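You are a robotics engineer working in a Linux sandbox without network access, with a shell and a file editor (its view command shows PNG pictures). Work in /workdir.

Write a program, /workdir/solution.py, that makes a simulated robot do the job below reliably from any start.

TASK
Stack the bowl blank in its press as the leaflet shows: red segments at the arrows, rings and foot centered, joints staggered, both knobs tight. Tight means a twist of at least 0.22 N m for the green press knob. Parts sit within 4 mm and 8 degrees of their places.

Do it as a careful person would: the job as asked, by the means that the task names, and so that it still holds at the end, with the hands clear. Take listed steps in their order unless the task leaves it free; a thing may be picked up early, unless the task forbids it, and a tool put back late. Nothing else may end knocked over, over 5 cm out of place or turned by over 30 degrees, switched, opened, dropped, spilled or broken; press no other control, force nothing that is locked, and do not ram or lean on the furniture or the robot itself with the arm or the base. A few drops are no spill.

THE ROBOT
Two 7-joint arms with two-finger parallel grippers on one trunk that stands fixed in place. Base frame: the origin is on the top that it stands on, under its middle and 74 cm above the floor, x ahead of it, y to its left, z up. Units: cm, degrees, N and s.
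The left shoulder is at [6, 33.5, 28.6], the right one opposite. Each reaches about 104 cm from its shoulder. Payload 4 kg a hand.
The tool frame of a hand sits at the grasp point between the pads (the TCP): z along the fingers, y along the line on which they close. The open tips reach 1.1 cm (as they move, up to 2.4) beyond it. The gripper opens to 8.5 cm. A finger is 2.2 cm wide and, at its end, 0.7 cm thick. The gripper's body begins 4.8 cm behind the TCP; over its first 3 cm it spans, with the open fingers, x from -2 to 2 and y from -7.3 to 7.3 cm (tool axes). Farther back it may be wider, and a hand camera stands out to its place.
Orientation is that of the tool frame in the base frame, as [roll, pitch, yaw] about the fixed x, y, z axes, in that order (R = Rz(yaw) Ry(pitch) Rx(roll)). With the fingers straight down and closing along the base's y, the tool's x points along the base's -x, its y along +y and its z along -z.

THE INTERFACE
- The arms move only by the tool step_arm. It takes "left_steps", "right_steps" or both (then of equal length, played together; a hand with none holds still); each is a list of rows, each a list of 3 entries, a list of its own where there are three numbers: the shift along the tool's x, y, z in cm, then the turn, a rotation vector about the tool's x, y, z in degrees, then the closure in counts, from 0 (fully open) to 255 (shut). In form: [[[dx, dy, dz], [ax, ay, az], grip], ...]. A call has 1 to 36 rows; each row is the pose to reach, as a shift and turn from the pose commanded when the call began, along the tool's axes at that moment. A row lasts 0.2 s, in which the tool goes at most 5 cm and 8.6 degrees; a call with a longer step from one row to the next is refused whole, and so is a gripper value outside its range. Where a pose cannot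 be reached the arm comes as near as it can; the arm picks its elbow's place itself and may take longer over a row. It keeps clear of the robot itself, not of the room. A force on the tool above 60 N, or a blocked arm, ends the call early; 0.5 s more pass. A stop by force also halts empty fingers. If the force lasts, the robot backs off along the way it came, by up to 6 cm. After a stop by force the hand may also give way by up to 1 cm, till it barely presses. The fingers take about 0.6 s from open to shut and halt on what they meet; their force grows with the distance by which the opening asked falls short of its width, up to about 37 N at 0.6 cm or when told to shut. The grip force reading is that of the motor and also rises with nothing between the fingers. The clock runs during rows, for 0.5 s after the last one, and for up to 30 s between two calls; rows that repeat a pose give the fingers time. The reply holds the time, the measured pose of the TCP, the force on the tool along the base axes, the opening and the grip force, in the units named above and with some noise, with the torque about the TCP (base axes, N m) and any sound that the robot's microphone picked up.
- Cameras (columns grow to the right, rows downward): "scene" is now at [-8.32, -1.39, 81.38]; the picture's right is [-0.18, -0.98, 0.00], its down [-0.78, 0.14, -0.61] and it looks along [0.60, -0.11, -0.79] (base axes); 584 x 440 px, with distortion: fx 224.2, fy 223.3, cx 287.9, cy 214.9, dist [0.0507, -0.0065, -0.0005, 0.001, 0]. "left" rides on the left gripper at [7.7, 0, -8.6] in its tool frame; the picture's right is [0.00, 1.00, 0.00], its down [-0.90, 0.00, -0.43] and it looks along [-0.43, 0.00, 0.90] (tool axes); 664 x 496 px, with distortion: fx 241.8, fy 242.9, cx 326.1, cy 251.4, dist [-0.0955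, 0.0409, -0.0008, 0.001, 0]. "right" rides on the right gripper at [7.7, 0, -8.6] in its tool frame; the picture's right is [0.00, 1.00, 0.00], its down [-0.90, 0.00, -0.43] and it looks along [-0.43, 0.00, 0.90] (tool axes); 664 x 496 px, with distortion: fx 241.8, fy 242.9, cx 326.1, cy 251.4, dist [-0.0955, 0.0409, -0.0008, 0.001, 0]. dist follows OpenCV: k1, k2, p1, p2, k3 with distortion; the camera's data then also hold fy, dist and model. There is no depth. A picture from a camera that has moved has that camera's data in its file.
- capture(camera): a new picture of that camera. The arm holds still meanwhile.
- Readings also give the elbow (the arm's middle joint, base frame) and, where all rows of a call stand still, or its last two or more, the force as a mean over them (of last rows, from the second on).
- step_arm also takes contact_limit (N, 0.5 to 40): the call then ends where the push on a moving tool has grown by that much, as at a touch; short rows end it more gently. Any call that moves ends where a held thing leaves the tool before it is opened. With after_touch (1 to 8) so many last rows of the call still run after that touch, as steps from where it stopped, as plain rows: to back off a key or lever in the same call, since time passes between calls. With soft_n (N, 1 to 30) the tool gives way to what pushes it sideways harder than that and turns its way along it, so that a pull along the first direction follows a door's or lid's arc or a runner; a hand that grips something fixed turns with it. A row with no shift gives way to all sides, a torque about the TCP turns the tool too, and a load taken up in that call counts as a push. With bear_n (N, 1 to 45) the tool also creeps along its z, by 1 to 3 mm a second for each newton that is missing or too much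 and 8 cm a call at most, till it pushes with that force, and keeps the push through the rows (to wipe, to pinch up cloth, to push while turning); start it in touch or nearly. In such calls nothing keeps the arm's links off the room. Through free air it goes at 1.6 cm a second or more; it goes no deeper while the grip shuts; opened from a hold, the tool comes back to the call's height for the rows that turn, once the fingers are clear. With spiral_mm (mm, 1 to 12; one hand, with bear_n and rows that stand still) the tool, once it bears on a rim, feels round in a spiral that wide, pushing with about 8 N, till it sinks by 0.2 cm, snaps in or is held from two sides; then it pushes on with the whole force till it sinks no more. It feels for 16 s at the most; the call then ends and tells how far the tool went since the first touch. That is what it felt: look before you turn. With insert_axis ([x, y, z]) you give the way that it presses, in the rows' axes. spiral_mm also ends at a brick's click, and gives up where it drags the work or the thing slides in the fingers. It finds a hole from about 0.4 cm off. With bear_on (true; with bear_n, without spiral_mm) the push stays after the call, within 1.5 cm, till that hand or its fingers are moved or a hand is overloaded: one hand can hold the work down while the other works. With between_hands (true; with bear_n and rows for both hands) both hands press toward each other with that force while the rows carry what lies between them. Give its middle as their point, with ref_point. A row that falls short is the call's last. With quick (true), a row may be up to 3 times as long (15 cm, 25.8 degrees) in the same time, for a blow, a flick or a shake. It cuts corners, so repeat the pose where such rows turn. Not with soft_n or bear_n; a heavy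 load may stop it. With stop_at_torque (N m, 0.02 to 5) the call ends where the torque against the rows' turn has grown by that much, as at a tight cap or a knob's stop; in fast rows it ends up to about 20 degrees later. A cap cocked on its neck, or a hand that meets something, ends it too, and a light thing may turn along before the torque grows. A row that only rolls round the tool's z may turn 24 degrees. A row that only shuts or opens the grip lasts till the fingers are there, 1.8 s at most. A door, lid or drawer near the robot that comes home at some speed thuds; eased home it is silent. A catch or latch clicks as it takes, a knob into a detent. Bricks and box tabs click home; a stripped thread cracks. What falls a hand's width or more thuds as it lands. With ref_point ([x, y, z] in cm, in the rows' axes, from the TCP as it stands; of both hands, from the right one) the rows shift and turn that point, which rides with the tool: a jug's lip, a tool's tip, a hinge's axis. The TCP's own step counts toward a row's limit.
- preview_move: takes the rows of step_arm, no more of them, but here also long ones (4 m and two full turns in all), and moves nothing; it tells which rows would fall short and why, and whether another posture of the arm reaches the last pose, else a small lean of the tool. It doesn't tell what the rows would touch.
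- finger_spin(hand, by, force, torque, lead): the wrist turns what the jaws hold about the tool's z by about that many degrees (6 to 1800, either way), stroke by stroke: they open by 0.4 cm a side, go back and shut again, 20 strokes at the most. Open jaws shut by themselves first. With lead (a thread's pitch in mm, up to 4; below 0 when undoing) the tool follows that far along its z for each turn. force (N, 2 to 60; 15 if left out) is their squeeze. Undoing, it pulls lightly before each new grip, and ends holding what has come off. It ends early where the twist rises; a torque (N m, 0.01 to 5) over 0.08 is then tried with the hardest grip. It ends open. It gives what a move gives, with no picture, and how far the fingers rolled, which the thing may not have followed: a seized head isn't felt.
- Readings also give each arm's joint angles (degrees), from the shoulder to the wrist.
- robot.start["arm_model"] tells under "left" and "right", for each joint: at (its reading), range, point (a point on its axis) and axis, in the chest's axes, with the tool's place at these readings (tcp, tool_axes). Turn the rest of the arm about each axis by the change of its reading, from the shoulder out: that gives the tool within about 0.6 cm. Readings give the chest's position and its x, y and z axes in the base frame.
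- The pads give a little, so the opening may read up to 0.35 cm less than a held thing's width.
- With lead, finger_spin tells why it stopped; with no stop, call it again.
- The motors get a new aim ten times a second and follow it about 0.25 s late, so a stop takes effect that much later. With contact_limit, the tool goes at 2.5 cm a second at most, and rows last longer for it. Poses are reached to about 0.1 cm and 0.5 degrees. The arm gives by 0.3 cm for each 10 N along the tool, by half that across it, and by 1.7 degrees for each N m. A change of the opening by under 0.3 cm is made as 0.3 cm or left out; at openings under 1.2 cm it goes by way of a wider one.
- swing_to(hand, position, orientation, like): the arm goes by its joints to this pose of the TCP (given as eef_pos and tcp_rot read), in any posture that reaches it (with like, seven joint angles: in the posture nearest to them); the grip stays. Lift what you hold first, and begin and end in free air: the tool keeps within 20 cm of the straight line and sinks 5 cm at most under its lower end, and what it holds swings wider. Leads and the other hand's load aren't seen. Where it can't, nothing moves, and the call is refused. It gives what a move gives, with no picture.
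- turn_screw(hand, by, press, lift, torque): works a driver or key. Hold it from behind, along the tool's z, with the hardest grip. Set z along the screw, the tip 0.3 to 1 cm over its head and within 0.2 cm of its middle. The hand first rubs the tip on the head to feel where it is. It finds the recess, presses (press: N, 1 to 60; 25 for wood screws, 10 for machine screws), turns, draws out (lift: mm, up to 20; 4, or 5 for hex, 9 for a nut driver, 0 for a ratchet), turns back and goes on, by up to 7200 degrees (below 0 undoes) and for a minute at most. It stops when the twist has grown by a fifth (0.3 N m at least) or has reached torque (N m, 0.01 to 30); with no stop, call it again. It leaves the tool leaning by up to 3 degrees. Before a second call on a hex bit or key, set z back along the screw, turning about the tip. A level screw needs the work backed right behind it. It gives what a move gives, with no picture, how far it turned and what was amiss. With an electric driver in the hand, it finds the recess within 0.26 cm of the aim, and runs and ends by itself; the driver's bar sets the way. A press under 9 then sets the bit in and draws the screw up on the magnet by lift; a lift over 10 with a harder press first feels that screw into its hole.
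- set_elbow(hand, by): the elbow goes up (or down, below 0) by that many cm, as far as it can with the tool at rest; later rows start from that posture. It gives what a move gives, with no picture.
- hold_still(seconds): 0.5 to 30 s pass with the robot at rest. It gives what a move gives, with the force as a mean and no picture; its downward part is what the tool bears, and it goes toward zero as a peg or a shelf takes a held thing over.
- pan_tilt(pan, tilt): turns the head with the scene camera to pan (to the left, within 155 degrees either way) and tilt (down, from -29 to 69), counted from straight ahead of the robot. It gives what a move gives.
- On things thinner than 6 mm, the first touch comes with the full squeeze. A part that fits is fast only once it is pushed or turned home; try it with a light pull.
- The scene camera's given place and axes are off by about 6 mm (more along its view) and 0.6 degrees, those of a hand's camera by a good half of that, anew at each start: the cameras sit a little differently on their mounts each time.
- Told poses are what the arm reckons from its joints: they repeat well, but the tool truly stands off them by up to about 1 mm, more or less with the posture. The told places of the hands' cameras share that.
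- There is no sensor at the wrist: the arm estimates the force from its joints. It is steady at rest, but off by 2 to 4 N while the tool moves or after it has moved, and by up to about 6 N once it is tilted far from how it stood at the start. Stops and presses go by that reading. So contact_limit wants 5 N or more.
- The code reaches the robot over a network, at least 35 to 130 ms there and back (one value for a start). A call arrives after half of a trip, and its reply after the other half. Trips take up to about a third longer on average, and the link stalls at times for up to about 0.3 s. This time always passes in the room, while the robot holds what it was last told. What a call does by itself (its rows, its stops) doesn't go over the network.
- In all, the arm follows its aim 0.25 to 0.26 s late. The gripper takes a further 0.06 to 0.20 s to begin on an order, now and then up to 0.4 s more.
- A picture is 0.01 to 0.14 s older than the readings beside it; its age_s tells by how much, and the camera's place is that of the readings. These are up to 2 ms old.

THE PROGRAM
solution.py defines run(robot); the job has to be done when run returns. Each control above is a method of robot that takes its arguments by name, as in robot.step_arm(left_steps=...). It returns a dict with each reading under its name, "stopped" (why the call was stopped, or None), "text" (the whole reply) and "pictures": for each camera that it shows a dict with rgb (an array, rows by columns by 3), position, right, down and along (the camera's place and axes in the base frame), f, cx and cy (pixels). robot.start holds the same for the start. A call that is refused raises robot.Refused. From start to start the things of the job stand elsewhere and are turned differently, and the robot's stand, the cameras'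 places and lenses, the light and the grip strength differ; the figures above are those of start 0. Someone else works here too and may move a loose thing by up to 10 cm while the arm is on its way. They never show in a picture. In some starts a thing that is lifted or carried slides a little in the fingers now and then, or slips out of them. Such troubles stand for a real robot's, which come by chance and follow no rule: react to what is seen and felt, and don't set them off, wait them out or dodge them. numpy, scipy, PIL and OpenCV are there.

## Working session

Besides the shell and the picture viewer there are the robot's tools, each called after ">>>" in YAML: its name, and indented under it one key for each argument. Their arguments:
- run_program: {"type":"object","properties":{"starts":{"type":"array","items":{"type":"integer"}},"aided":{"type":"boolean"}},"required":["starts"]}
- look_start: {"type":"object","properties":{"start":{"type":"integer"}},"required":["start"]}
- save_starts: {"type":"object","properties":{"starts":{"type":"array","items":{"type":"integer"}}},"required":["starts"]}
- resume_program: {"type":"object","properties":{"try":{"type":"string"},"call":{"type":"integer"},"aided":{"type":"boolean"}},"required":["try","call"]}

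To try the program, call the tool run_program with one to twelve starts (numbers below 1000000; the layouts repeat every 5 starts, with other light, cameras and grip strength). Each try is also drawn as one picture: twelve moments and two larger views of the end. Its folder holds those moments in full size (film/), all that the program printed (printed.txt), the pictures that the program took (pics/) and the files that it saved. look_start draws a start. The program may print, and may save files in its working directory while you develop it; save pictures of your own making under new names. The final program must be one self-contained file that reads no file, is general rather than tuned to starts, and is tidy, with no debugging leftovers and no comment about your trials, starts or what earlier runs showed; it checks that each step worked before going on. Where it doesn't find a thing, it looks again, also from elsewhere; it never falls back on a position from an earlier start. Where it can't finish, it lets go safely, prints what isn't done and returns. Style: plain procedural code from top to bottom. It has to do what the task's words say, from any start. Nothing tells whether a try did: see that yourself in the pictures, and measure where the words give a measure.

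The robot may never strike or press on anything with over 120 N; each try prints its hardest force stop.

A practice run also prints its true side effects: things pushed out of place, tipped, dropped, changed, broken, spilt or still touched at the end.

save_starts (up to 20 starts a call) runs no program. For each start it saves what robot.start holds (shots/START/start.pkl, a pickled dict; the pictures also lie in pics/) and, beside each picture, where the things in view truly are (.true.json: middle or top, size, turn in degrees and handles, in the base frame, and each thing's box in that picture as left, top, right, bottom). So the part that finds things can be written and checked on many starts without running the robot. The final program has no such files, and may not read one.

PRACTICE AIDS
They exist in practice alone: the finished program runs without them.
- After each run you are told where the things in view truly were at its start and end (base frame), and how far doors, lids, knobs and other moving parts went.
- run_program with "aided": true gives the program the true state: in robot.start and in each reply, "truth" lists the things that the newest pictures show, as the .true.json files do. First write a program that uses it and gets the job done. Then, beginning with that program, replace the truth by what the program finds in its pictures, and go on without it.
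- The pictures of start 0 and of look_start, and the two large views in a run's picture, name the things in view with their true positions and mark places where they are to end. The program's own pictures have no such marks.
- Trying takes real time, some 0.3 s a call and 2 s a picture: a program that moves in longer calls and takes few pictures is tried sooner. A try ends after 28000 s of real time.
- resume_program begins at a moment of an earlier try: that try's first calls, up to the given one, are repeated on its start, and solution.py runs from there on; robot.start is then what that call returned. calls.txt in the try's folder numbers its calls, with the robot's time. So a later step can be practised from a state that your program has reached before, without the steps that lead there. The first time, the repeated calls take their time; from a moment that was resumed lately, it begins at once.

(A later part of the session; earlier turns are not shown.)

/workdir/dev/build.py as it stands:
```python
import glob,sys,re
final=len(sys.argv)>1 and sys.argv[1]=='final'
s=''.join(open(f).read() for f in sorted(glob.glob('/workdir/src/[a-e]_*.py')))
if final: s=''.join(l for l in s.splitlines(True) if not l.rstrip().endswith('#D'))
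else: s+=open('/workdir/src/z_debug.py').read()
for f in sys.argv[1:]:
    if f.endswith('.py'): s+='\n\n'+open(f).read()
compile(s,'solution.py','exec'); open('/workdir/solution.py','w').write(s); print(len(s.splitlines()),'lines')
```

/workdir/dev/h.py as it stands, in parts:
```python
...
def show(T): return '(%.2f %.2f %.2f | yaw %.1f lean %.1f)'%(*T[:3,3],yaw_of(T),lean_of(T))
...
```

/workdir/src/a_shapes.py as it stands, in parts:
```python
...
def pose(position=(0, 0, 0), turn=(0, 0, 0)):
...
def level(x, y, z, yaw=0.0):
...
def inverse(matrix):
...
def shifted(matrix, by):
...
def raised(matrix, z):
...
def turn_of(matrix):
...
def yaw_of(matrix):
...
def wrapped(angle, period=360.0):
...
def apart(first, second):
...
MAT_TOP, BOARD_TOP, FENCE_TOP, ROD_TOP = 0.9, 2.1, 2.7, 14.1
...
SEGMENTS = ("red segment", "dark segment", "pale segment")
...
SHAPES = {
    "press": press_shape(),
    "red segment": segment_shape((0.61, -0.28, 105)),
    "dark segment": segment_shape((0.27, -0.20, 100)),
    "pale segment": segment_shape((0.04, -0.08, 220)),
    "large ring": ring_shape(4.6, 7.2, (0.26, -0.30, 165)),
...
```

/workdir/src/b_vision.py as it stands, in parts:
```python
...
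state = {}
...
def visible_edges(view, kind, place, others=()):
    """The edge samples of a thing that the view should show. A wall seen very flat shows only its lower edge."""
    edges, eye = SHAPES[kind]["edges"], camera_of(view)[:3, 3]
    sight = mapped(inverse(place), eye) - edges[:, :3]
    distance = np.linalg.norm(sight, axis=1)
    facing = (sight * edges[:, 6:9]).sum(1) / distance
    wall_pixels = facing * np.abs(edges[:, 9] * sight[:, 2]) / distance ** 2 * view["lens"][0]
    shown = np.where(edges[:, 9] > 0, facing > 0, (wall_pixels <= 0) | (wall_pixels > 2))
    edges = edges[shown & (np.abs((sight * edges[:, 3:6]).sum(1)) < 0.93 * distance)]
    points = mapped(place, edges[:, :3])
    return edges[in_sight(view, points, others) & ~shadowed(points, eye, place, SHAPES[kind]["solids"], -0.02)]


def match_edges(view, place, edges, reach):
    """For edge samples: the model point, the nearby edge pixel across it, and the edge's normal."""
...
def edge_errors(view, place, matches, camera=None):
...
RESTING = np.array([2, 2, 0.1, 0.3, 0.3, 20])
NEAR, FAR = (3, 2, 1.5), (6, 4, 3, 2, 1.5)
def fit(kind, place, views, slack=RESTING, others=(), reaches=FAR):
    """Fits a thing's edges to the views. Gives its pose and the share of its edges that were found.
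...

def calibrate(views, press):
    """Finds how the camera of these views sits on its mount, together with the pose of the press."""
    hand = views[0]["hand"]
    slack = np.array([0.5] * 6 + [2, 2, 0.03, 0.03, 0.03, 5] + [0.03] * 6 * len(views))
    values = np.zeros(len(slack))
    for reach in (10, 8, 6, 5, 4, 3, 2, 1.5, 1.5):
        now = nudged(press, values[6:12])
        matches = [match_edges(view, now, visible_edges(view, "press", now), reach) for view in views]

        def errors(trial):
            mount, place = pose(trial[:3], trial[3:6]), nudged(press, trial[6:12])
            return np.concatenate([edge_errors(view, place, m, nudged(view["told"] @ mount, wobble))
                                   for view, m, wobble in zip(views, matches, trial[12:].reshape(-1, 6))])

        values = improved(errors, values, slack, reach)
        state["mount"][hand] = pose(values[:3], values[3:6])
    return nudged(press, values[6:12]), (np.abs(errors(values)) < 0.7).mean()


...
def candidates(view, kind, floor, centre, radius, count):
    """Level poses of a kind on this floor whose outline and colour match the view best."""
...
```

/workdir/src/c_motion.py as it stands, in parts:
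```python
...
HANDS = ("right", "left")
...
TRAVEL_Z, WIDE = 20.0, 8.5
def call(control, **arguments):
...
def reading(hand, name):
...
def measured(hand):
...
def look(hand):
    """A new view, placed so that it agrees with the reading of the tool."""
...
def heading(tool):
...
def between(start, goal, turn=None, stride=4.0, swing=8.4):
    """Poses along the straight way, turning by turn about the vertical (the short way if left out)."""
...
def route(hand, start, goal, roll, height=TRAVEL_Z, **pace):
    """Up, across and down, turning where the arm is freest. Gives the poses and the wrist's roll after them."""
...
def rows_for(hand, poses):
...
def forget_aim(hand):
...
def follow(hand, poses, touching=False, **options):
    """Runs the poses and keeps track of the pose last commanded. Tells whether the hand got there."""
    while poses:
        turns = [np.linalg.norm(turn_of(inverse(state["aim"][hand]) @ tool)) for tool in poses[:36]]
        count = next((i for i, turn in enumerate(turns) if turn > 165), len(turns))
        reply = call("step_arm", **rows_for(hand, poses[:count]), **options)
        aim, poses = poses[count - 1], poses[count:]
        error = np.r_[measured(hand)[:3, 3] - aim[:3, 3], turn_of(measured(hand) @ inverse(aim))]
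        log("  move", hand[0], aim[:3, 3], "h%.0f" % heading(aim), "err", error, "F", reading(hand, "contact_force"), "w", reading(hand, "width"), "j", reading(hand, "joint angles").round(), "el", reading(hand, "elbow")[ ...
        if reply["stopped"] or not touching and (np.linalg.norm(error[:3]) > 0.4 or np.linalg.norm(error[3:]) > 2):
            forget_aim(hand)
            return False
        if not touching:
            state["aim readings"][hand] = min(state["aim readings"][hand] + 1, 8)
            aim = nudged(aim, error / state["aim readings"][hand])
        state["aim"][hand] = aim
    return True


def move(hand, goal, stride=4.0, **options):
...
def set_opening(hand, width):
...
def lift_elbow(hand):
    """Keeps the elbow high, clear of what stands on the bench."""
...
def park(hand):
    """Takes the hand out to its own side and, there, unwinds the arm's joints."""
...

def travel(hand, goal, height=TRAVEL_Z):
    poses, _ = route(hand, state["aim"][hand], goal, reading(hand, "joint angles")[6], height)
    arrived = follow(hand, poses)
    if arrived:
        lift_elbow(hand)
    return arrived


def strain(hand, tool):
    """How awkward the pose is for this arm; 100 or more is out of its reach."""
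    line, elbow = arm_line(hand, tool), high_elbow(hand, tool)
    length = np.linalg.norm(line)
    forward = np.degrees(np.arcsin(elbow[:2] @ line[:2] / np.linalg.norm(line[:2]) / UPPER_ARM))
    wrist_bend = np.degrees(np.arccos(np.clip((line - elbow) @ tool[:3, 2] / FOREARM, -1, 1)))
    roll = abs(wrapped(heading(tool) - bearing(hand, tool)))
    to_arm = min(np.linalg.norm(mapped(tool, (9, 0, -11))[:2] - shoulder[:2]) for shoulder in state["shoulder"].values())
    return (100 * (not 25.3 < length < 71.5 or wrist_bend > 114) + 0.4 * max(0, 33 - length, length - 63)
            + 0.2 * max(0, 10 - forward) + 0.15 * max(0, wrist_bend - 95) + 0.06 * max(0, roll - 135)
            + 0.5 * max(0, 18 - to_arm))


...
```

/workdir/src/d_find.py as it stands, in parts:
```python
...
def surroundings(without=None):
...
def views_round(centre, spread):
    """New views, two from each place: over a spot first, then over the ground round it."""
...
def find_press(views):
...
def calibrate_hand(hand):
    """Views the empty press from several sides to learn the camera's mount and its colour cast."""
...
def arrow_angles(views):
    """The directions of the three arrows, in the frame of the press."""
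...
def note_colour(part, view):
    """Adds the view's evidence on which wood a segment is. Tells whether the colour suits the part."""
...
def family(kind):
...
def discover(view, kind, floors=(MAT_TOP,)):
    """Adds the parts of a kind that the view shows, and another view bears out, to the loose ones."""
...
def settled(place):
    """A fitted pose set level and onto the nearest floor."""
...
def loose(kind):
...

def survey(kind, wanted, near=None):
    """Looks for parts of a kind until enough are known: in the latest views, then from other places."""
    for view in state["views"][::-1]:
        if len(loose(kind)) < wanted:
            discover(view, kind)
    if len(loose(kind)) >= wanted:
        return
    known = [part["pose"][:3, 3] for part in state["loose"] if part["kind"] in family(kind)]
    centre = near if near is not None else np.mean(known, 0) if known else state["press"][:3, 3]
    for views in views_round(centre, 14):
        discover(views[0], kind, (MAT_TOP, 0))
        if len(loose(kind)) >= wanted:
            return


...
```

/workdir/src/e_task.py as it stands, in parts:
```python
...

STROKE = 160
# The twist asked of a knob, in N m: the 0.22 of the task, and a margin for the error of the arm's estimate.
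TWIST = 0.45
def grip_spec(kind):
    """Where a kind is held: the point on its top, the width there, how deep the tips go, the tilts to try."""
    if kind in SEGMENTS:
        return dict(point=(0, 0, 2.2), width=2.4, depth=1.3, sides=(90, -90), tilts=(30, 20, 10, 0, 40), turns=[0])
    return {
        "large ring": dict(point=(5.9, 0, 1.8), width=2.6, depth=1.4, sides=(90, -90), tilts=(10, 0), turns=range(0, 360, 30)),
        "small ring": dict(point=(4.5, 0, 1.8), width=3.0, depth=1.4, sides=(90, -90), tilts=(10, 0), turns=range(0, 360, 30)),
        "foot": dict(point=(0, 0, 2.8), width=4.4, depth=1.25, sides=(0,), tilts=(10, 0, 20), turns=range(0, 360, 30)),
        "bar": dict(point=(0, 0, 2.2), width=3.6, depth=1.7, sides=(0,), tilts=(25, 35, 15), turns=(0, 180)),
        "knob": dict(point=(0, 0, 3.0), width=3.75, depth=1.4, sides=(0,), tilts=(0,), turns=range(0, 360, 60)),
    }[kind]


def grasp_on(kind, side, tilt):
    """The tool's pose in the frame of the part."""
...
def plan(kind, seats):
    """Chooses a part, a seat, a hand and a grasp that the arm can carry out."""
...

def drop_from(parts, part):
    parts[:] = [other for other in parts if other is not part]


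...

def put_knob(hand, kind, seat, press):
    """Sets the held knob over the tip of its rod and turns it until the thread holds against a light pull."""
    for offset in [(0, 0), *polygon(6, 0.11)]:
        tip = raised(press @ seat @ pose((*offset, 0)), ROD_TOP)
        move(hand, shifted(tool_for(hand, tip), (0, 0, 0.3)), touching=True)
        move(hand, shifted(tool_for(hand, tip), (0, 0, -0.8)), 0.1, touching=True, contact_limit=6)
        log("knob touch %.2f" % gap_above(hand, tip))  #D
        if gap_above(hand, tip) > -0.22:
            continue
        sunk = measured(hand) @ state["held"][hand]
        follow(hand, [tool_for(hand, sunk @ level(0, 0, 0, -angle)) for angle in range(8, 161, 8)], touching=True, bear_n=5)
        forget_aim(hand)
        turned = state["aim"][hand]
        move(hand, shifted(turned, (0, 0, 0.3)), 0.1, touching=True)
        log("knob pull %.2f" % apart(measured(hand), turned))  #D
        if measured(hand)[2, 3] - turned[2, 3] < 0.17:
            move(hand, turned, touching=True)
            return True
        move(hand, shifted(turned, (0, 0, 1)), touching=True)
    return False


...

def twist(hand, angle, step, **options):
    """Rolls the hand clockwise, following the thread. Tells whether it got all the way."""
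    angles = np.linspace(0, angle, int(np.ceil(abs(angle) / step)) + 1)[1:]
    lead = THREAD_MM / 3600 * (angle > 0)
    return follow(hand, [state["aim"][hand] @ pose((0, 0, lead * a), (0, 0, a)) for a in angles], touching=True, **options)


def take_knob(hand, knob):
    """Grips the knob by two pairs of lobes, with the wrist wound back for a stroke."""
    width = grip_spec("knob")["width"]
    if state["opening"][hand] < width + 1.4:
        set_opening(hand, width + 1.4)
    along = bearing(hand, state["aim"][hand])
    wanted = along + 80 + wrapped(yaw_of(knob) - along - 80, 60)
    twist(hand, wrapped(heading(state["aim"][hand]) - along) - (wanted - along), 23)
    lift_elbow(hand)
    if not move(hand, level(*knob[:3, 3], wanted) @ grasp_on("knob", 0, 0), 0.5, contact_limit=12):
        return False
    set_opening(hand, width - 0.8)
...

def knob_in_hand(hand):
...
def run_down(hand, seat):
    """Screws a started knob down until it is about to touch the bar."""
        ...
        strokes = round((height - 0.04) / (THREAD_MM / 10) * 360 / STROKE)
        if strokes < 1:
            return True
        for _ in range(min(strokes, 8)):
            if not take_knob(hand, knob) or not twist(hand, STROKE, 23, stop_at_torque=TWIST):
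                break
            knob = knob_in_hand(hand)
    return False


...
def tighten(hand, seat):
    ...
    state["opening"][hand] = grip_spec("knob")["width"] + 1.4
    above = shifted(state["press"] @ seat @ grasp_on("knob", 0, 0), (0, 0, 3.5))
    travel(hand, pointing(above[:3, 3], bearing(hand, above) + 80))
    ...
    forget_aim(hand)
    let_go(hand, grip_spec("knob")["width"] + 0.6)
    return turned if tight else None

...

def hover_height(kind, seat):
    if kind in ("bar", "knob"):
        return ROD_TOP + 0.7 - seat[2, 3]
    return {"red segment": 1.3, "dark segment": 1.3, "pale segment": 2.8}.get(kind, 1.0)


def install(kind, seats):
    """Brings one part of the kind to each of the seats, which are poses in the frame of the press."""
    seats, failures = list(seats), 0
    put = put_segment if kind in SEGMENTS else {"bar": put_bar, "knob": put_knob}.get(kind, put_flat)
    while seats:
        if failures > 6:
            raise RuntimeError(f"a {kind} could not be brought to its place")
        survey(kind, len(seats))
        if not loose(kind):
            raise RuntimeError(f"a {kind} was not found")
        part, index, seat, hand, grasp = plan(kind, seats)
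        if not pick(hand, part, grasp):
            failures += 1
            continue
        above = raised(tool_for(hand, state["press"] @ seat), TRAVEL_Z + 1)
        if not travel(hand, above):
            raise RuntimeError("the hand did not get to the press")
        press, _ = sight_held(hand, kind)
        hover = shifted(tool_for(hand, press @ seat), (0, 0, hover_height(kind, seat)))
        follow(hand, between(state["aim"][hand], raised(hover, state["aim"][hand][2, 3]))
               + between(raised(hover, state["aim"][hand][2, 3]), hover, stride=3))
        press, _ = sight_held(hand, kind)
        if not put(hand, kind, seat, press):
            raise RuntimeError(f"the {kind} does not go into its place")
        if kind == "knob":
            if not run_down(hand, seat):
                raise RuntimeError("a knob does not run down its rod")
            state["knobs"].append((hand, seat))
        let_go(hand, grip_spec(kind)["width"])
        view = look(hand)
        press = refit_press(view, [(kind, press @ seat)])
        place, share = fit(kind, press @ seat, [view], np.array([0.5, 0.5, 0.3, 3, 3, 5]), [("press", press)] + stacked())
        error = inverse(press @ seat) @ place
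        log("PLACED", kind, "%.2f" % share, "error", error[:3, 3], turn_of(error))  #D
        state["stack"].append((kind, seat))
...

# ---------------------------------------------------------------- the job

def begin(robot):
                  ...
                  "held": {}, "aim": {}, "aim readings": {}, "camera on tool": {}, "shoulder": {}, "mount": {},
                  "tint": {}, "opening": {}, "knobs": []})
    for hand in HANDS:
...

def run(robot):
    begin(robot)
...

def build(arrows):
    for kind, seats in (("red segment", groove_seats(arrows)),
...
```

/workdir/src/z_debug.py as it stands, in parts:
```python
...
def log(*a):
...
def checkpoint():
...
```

View /workdir/v/a.png

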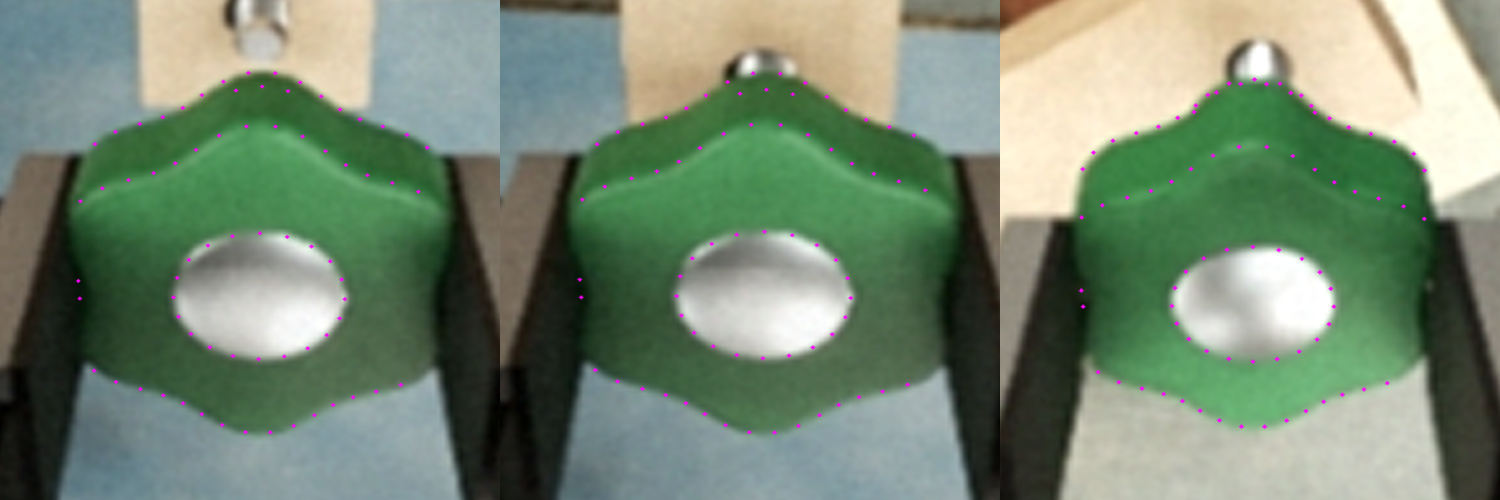

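```bash
cd /workdir && python3 - <<'E'
p='src/b_vision.py'; s=open(p).read()
s=s.replace('''    shown = np.where(edges[:, 9] > 0, facing > 0, (wall_pixels <= 0) | (wall_pixels > 2))''',
'''    shown = np.where(edges[:, 9] * sight[:, 2] > 0, facing > 0, (wall_pixels <= 0) | (wall_pixels > 2))''')
s=s.replace("A wall seen very flat shows only its lower edge.","A wall seen very flat shows only its far edge.")
s=s.replace('''def calibrate(views, press):''','''def support(kind, place, views, others=(), reach=3):
    """A quick score of a pose: how near the edges in the views lie to those of the thing."""
    total, count = 0, 0
    for view in views:
        edges = visible_edges(view, kind, place, others)
        errors = edge_errors(view, place, match_edges(view, place, edges, reach))
        total, count = total + np.exp(-(errors / (0.6 * reach)) ** 2).sum(), count + len(edges)
    return total / max(count, 0.2 * len(SHAPES[kind]["edges"]))


def best_fit(kind, guesses, views, slack, others=(), count=6):
    """Fits the most promising of many guesses and gives the best."""
    ranked = sorted(guesses, key=lambda guess: -support(kind, guess, views, others))
    return max((fit(kind, guess, views, slack, others, (4,) + NEAR) for guess in ranked[:count]), key=lambda f: f[1])


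def calibrate(views, press):''')
open(p,'w').write(s)

p='src/c_motion.py'; s=open(p).read()
old=s[s.index("    while poses:\n"):s.index("        error = np.r_[")]
s=s.replace(old,'''    for first in range(0, len(poses), 36):
        reply = call("step_arm", **rows_for(hand, poses[first:first + 36]), **options)
        aim = poses[first:first + 36][-1]
''')
old=s[s.index("def travel("):s.index("def strain(")]
s=s.replace(old,'''def travel(hand, goal, height=TRAVEL_Z):
    """Goes to the goal by way of free air. Where the arm only lagged behind, it goes on from there."""
    for _ in range(3):
        near = np.linalg.norm((state["aim"][hand] - goal)[:2, 3]) < 1 and abs(wrapped(heading(state["aim"][hand]) - heading(goal))) < 5
        poses, _ = route(hand, state["aim"][hand], goal, reading(hand, "joint angles")[6], 0 if near else height)
        if follow(hand, poses):
            lift_elbow(hand)
            return True
        if state["readings"]["stopped"]:
            break
    return False


''')
open(p,'w').write(s)

p='src/d_find.py'; s=open(p).read()
old=s[s.index("def survey("):]
s=s.replace(old,'''def survey(kind, wanted):
    """Looks for parts of a kind until enough are known: in the latest views, then from other places."""
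    for view in state["views"][::-1]:
        if len(loose(kind)) < wanted:
            discover(view, kind)
    known = [part["pose"][:3, 3] for part in state["loose"] if part["kind"] in family(kind)]
    likely = [state["last seen"][kind]] if kind in state["last seen"] else [np.mean(known, 0)] if known else []
    for centre, spread in [(spot, 14) for spot in likely] + [(state["press"][:3, 3], 24)]:
        tour = views_round(centre, spread)
        while len(loose(kind)) < wanted and (views := next(tour, None)):
            discover(views[0], kind, (MAT_TOP, 0, BOARD_TOP, FENCE_TOP))


def refit_press(view, held=()):
    """Updates the pose of the press from the view. Gives the pose as this very view has it, or None."""
    def fitted(guess):
        others = [(kind, guess @ place) for kind, place in state["stack"]] + list(held)
        return fit("press", guess, [view], np.array([1, 1, 0.1, 0.3, 0.3, 5]), others)

    press, share = fitted(state["press"])
    log("press", show(press), "%.2f" % share)  #D
    if share < 0.6:
        guesses = candidates(view, "press", 0, state["press"][:3, 3], 14, 6)
        turns = [wrapped(yaw_of(guess) - yaw_of(state["press"]), 180) for guess in guesses]
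        fits = [fitted(level(*guess[:3, 3], yaw_of(state["press"]) + turn)) for guess, turn in zip(guesses, turns)]
        press, share = max(fits + [(press, share)], key=lambda f: f[1])
        log("NOTE press again", show(press), "%.2f" % share)  #D
        if share < 0.6:
            return None
    state["press"] = level(*press[:2, 3], 0, yaw_of(press))
    return press
''')
open(p,'w').write(s)

p='src/e_task.py'; s=open(p).read()
s=s.replace("width=2.4, depth=1.3,","width=2.4, depth=1.42,").replace("width=2.6, depth=1.4,","width=2.6, depth=1.6,").replace("width=3.0, depth=1.4,","width=3.0, depth=1.6,")
s=s.replace("width=4.4, depth=1.25,","width=4.4, depth=1.4,").replace("width=3.6, depth=1.7,","width=3.6, depth=2.0,").replace("width=3.75, depth=1.4,","width=3.75, depth=2.5,")
old=s[s.index("def drop_from("):s.index("def put_knob(")]
s=s.replace(old,'''def forget(part):
    state["loose"] = [other for other in state["loose"] if other is not part]
    state["last seen"][part["kind"]], state["views"] = part["pose"][:3, 3], []


def holding(hand, kind):
    return abs(reading(hand, "width") - grip_spec(kind)["width"] + 0.1) < 0.45


def let_go(hand, kind, play=0.8):
    set_opening(hand, grip_spec(kind)["width"] + play)
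    state["held"].pop(hand, None)
    move(hand, shifted(state["aim"][hand], (0, 0, 3 + grip_spec(kind)["depth"])), 1.5)


def pick(hand, part, grasp):
    """Takes a loose part. Tells whether the hand now holds it."""
    kind = part["kind"]
    spec = grip_spec(kind)
    state["opening"][hand] = spec["width"] + 1.4
    if not travel(hand, shifted(part["pose"] @ grasp, (0, 0, spec["depth"] + 2.5))):
        return False
    view = look(hand)
    place, share = fit(kind, part["pose"], [view], RESTING * (1, 1, 0.3, 1, 1, 1), surroundings(part))
    log("pick", kind, show(place), "%.2f" % share, "moved", place[:3, 3] - part["pose"][:3, 3])  #D
    if share < HOVER_FIT:
        log("NOTE not there", kind, "%.2f" % share)  #D
        forget(part)
        return False
    part["pose"] = settled(place)
    if not note_colour(part, view) or part["kind"] != kind:
        log("NOTE colour", kind, part["kind"])  #D
        return False
    goal = part["pose"] @ grasp
    move(hand, shifted(goal, (0, 0, spec["depth"] + 1)), touching=True)
    forget(part)
    if move(hand, goal, 0.5, contact_limit=10):
        set_opening(hand, spec["width"] - 0.8)
        if holding(hand, kind):
            state["held"][hand] = dict(kind=kind, pose=inverse(grasp), origin=part["pose"], slid=False)
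            return True
    log("NOTE grasp failed", kind)  #D
    let_go(hand, kind, 1.4)
    return False


def held_pose(hand, tool):
    return tool @ state["held"][hand]["pose"]


def tool_for(hand, place):
    return place @ inverse(state["held"][hand]["pose"])


def gap_above(hand, place):
    return held_pose(hand, measured(hand))[2, 3] - place[2, 3]


def sight_held(hand):
    """Measures how the part sits in the hand: as before, or slid along the pads and turned between them."""
    view, held = look(hand), state["held"][hand]
    kind, tool = held["kind"], view["tool"]
    part, share = fit(kind, tool @ held["pose"], [view], np.array([0.1, 0.1, 0.02, 0.3, 0.3, 0.7]), reaches=NEAR)
    if share < 0.9:
        closing = np.abs(inverse(held["pose"])[:3, 1]) > 0.7
        slack = np.r_[np.where(closing, 0.1, 0.4), np.where(closing, 6, 0.5)]
        guesses = [tool @ pose((x, 0, z), (0, turn, 0)) @ held["pose"] for x in np.arange(-0.9, 1, 0.3)
                   for z in np.arange(0, 1.9, 0.3) for turn in range(-15, 16, 5)]
        slid, slid_share = best_fit(kind, guesses, [view], slack)
        log("slide? %.2f %.2f" % (share, slid_share))  #D
        if slid_share > share + 0.12:
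            part, share, held["slid"] = slid, slid_share, True
            log("NOTE slid", kind, "%.2f" % share, (inverse(tool) @ part @ inverse(held["pose"]))[:3, 3], turn_of(inverse(tool) @ part @ inverse(held["pose"])))  #D
    change = inverse(tool @ held["pose"]) @ part  #D
    log("held", kind, show(part), "%.2f" % share, "change", change[:3, 3], turn_of(change))  #D
    if share > 0.55:
        held["pose"] = inverse(tool) @ part
    return view, share > 0.55


def lower(hand, place, start):
    """Lowers the held part from start cm above the place. Gives how far above it the part came to rest."""
    goal = tool_for(hand, place)
    move(hand, shifted(goal, (0, 0, start)), 0.6, touching=True)
    move(hand, shifted(goal, (0, 0, -0.12 - 0.2 * state["held"][hand]["slid"])), 0.15, touching=True, contact_limit=7)
    log("lowered: gap %.2f" % gap_above(hand, place))  #D
    return gap_above(hand, place)


def set_down(hand):
    """Takes the held part back to where it lay and lets go of it there."""
    held = state["held"][hand]
    kind, place = held["kind"], held["origin"]
    log("NOTE set down", kind)  #D
    if travel(hand, shifted(tool_for(hand, place), (0, 0, 4))) and holding(hand, kind):
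        sight_held(hand)
        move(hand, shifted(tool_for(hand, place), (0, 0, -0.3)), 0.25, touching=True, contact_limit=6)
    let_go(hand, kind, 1.4)
    state["last seen"][kind], state["views"] = measured(hand)[:3, 3], []


def put_segment(hand, kind, place):
    """Brings a held segment into the groove; between neighbours it comes in from outside, like a wedge."""
    if kind == "pale segment":
        outside = tool_for(hand, place @ pose((0.35, 0, 0)))
        move(hand, shifted(outside, (0, 0, 2.6)), touching=True)
        if not move(hand, shifted(outside, (0, 0, 0.9)), 0.3, touching=True, contact_limit=7):
            return False
    return lower(hand, place, 0.9) < 0.3


def put_flat(hand, kind, place):
    return lower(hand, place, 0.4) < 0.3


def put_bar(hand, kind, place):
    return lower(hand, place, ROD_TOP + 0.3 - place[2, 3]) < 0.3


''')
old=s[s.index("def put_knob("):s.index("def twist(")]
s=s.replace(old,'''def put_knob(hand, kind, place):
    """Sets the held knob over the tip of its rod and turns it until the thread holds against a light pull."""
    tip = raised(place, ROD_TOP)
    move(hand, shifted(tool_for(hand, tip), (0, 0, 0.3)), touching=True)
    move(hand, shifted(tool_for(hand, tip), (0, 0, -0.8)), 0.1, touching=True, contact_limit=6)
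    log("knob touch %.2f" % gap_above(hand, tip))  #D
    if gap_above(hand, tip) > -0.22:
        return False
    sunk = held_pose(hand, measured(hand))
    follow(hand, [tool_for(hand, sunk @ level(0, 0, 0, -angle)) for angle in range(8, STROKE + 1, 8)], touching=True, bear_n=5)
    forget_aim(hand)
    turned = state["aim"][hand]
    move(hand, shifted(turned, (0, 0, 0.3)), 0.1, touching=True)
    log("knob pull %.2f" % apart(measured(hand), turned))  #D
    caught = measured(hand)[2, 3] - turned[2, 3] < 0.17
    move(hand, turned, touching=True)
    return caught


def knob_on_rod(hand, seat):
    """The pose of the knob on this rod, from a new view, and its height above its seat."""
    view = look(hand)
    refit_press(view, [("knob", state["press"] @ seat)])
    guesses = [state["press"] @ seat @ level(0, 0, z, yaw) for z in (-0.3, 0, 0.3, 0.6, 0.9) for yaw in range(0, 60, 10)]
    place, share = best_fit("knob", guesses, [view], np.array([0.3, 0.3, 0.3, 1, 1, 20]))
    log("knob seen", show(inverse(state["press"]) @ place), "%.2f" % share)  #D
    if share < 0.6:
        raise RuntimeError("a knob is not seen on its rod")
    return level(*place[:3, 3], yaw_of(place)), place[2, 3] - seat[2, 3]


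''')
s=s.replace("- (wanted - along), 23)","- (wanted - along), 14)").replace("twist(hand, STROKE, 23,","twist(hand, STROKE, 14,")
s=s.replace('''    let_go(hand, grip_spec("knob")["width"] + 0.6)
''','''    let_go(hand, "knob", 1.4)
''')
s=s.replace('''grasp_on("knob", 0, 0), (0, 0, 3.5))''','''grasp_on("knob", 0, 0), (0, 0, 4.5))''')
old=s[s.index("def hover_height("):s.index("# ---------------------------------------------------------------- the job")]
s=s.replace(old,'''def hover_height(kind, seat):
    if kind in ("bar", "knob"):
        return ROD_TOP + 0.7 - seat[2, 3]
    return {"red segment": 1.3, "dark segment": 1.3, "pale segment": 2.8}.get(kind, 1.0)


def line_up(hand, seat):
    """Looks at the held part and the press, and goes to just above the seat. Gives the seat as seen, or None."""
    kind = state["held"][hand]["kind"]
    for _ in range(4):
        view, seen = sight_held(hand)
        press = refit_press(view, [(kind, held_pose(hand, view["tool"]))])
        if not seen or press is None or not holding(hand, kind):
            return None
        hover = shifted(tool_for(hand, press @ seat), (0, 0, hover_height(kind, seat)))
        if apart(hover, state["aim"][hand]) < 0.45 and np.linalg.norm(turn_of(inverse(hover) @ state["aim"][hand])) < 2:
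            return press @ seat
        over = raised(hover, max(hover[2, 3], state["aim"][hand][2, 3]))
        follow(hand, between(state["aim"][hand], over) + between(over, hover, stride=3))
    return None


def deliver(hand, seat):
    """Carries the held part to its seat and puts it in. Tells whether it is in; if not, the hand ends empty."""
    kind = state["held"][hand]["kind"]
    put = put_segment if kind in SEGMENTS else {"bar": put_bar, "knob": put_knob}.get(kind, put_flat)
    if travel(hand, raised(tool_for(hand, state["press"] @ seat), TRAVEL_Z + 1)):
        for offset in [(0, 0), (0.1, 0), (-0.1, 0), (0, 0.1), (0, -0.1)]:
            place = line_up(hand, seat)
            if place is None:
                break
            if put(hand, kind, place @ pose((*offset, 0))) and holding(hand, kind):
                return True
            log("NOTE put failed", kind, offset)  #D
            move(hand, shifted(state["aim"][hand], (0, 0, hover_height(kind, seat) - gap_above(hand, place))), 1)
    if holding(hand, kind):
        set_down(hand)
    else:
        log("NOTE LOST", kind, show(measured(hand)), state["readings"]["text"][-200:])  #D
        del state["held"][hand]
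        state["last seen"][kind], state["views"] = measured(hand)[:3, 3], []
    return False


def seated(hand, kind, seat):
    """Looks whether the part that was let go sits in its place. If not, it counts as loose again."""
    view = look(hand)
    refit_press(view, [(kind, state["press"] @ seat)])
    place, share = fit(kind, state["press"] @ seat, [view], np.array([0.5, 0.5, 0.3, 3, 3, 5]), surroundings())
    error = inverse(state["press"] @ seat) @ place
    log("PLACED", kind, "%.2f" % share, "error", error[:3, 3], turn_of(error))  #D
    if share > 0.6 and np.linalg.norm(error[:3, 3]) < 0.3 and np.linalg.norm(turn_of(error)) < 5:
        return True
    log("NOTE not seated", kind)  #D
    state["last seen"][kind] = place[:3, 3]
    if share > 0.6:
        state["loose"].append(dict(kind=kind, pose=settled(place)))
    return False


def install(kind, seats):
    """Brings one part of the kind to each of the seats, which are poses in the frame of the press."""
    seats, setbacks = list(seats), 0
    while seats:
        survey(kind, len(seats))
        if not loose(kind):
            raise RuntimeError(f"a {kind} was not found")
        part, index, seat, hand, grasp = plan(kind, seats)
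        done = pick(hand, part, grasp) and deliver(hand, seat)
        if done and kind == "knob":
            del state["held"][hand]
            run_down(hand, seat)
            state["knobs"].append((hand, seat))
        if done:
            let_go(hand, kind)
        if done and (kind == "knob" or seated(hand, kind, seat)):
            state["stack"].append((kind, seat))
            seats.pop(index)
            checkpoint()  #D
        elif (setbacks := setbacks + 1) > 8:
            raise RuntimeError(f"a {kind} could not be brought to its place")


''')
s=s.replace('''        if strokes < 1:
            return True
''','''        if strokes < 1:
            return
''').replace('''            knob = knob_in_hand(hand)
    return False
''','''            knob = knob_in_hand(hand)
    raise RuntimeError("a knob does not run down its rod")
''')
s=s.replace('"knobs": []})','"knobs": [], "last seen": {}})')
old=s[s.index("def run(robot):"):s.index("def build(arrows)")]
s=s.replace(old,'''def work():
    first_views = state["views"]
    state["press"] = find_press(first_views[::-1])
    for hand in ("left", "right"):
        if not calibrate_hand(hand):
            raise RuntimeError("the press could not be measured")
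    arrows = np.array(arrow_angles(state["views"]))
    state["views"] = first_views + state["views"]
    for kind, count in (("knob", 2), ("foot", 1), ("large ring", 1), ("small ring", 1), ("bar", 1),
                        ("pale segment", 6), ("dark segment", 3), ("red segment", 3)):
        for view in state["views"][::-1]:
            if len(loose(kind)) < count:
                discover(view, kind)
    for kind, count in (("pale segment", 6), ("dark segment", 3), ("red segment", 3)):
        survey(kind, count)
    state["arrows"] = arrows  #D
    build(arrows)


def run(robot):
    begin(robot)
    try:
        work()
        print("The blank is stacked and both knobs are tight.")
    except (RuntimeError, robot.Refused) as trouble:
        print(f"Not finished: {trouble}.")
        for hand in list(state["held"]):
            set_down(hand)
    for hand in HANDS:
        park(hand)


''')
s=s.replace("STROKE = 160\n","HOVER_FIT = 0.68\nSTROKE = 160\n")
open(p,'w').write(s)
E
python3 dev/build.py
```

```text
1319 lines
```

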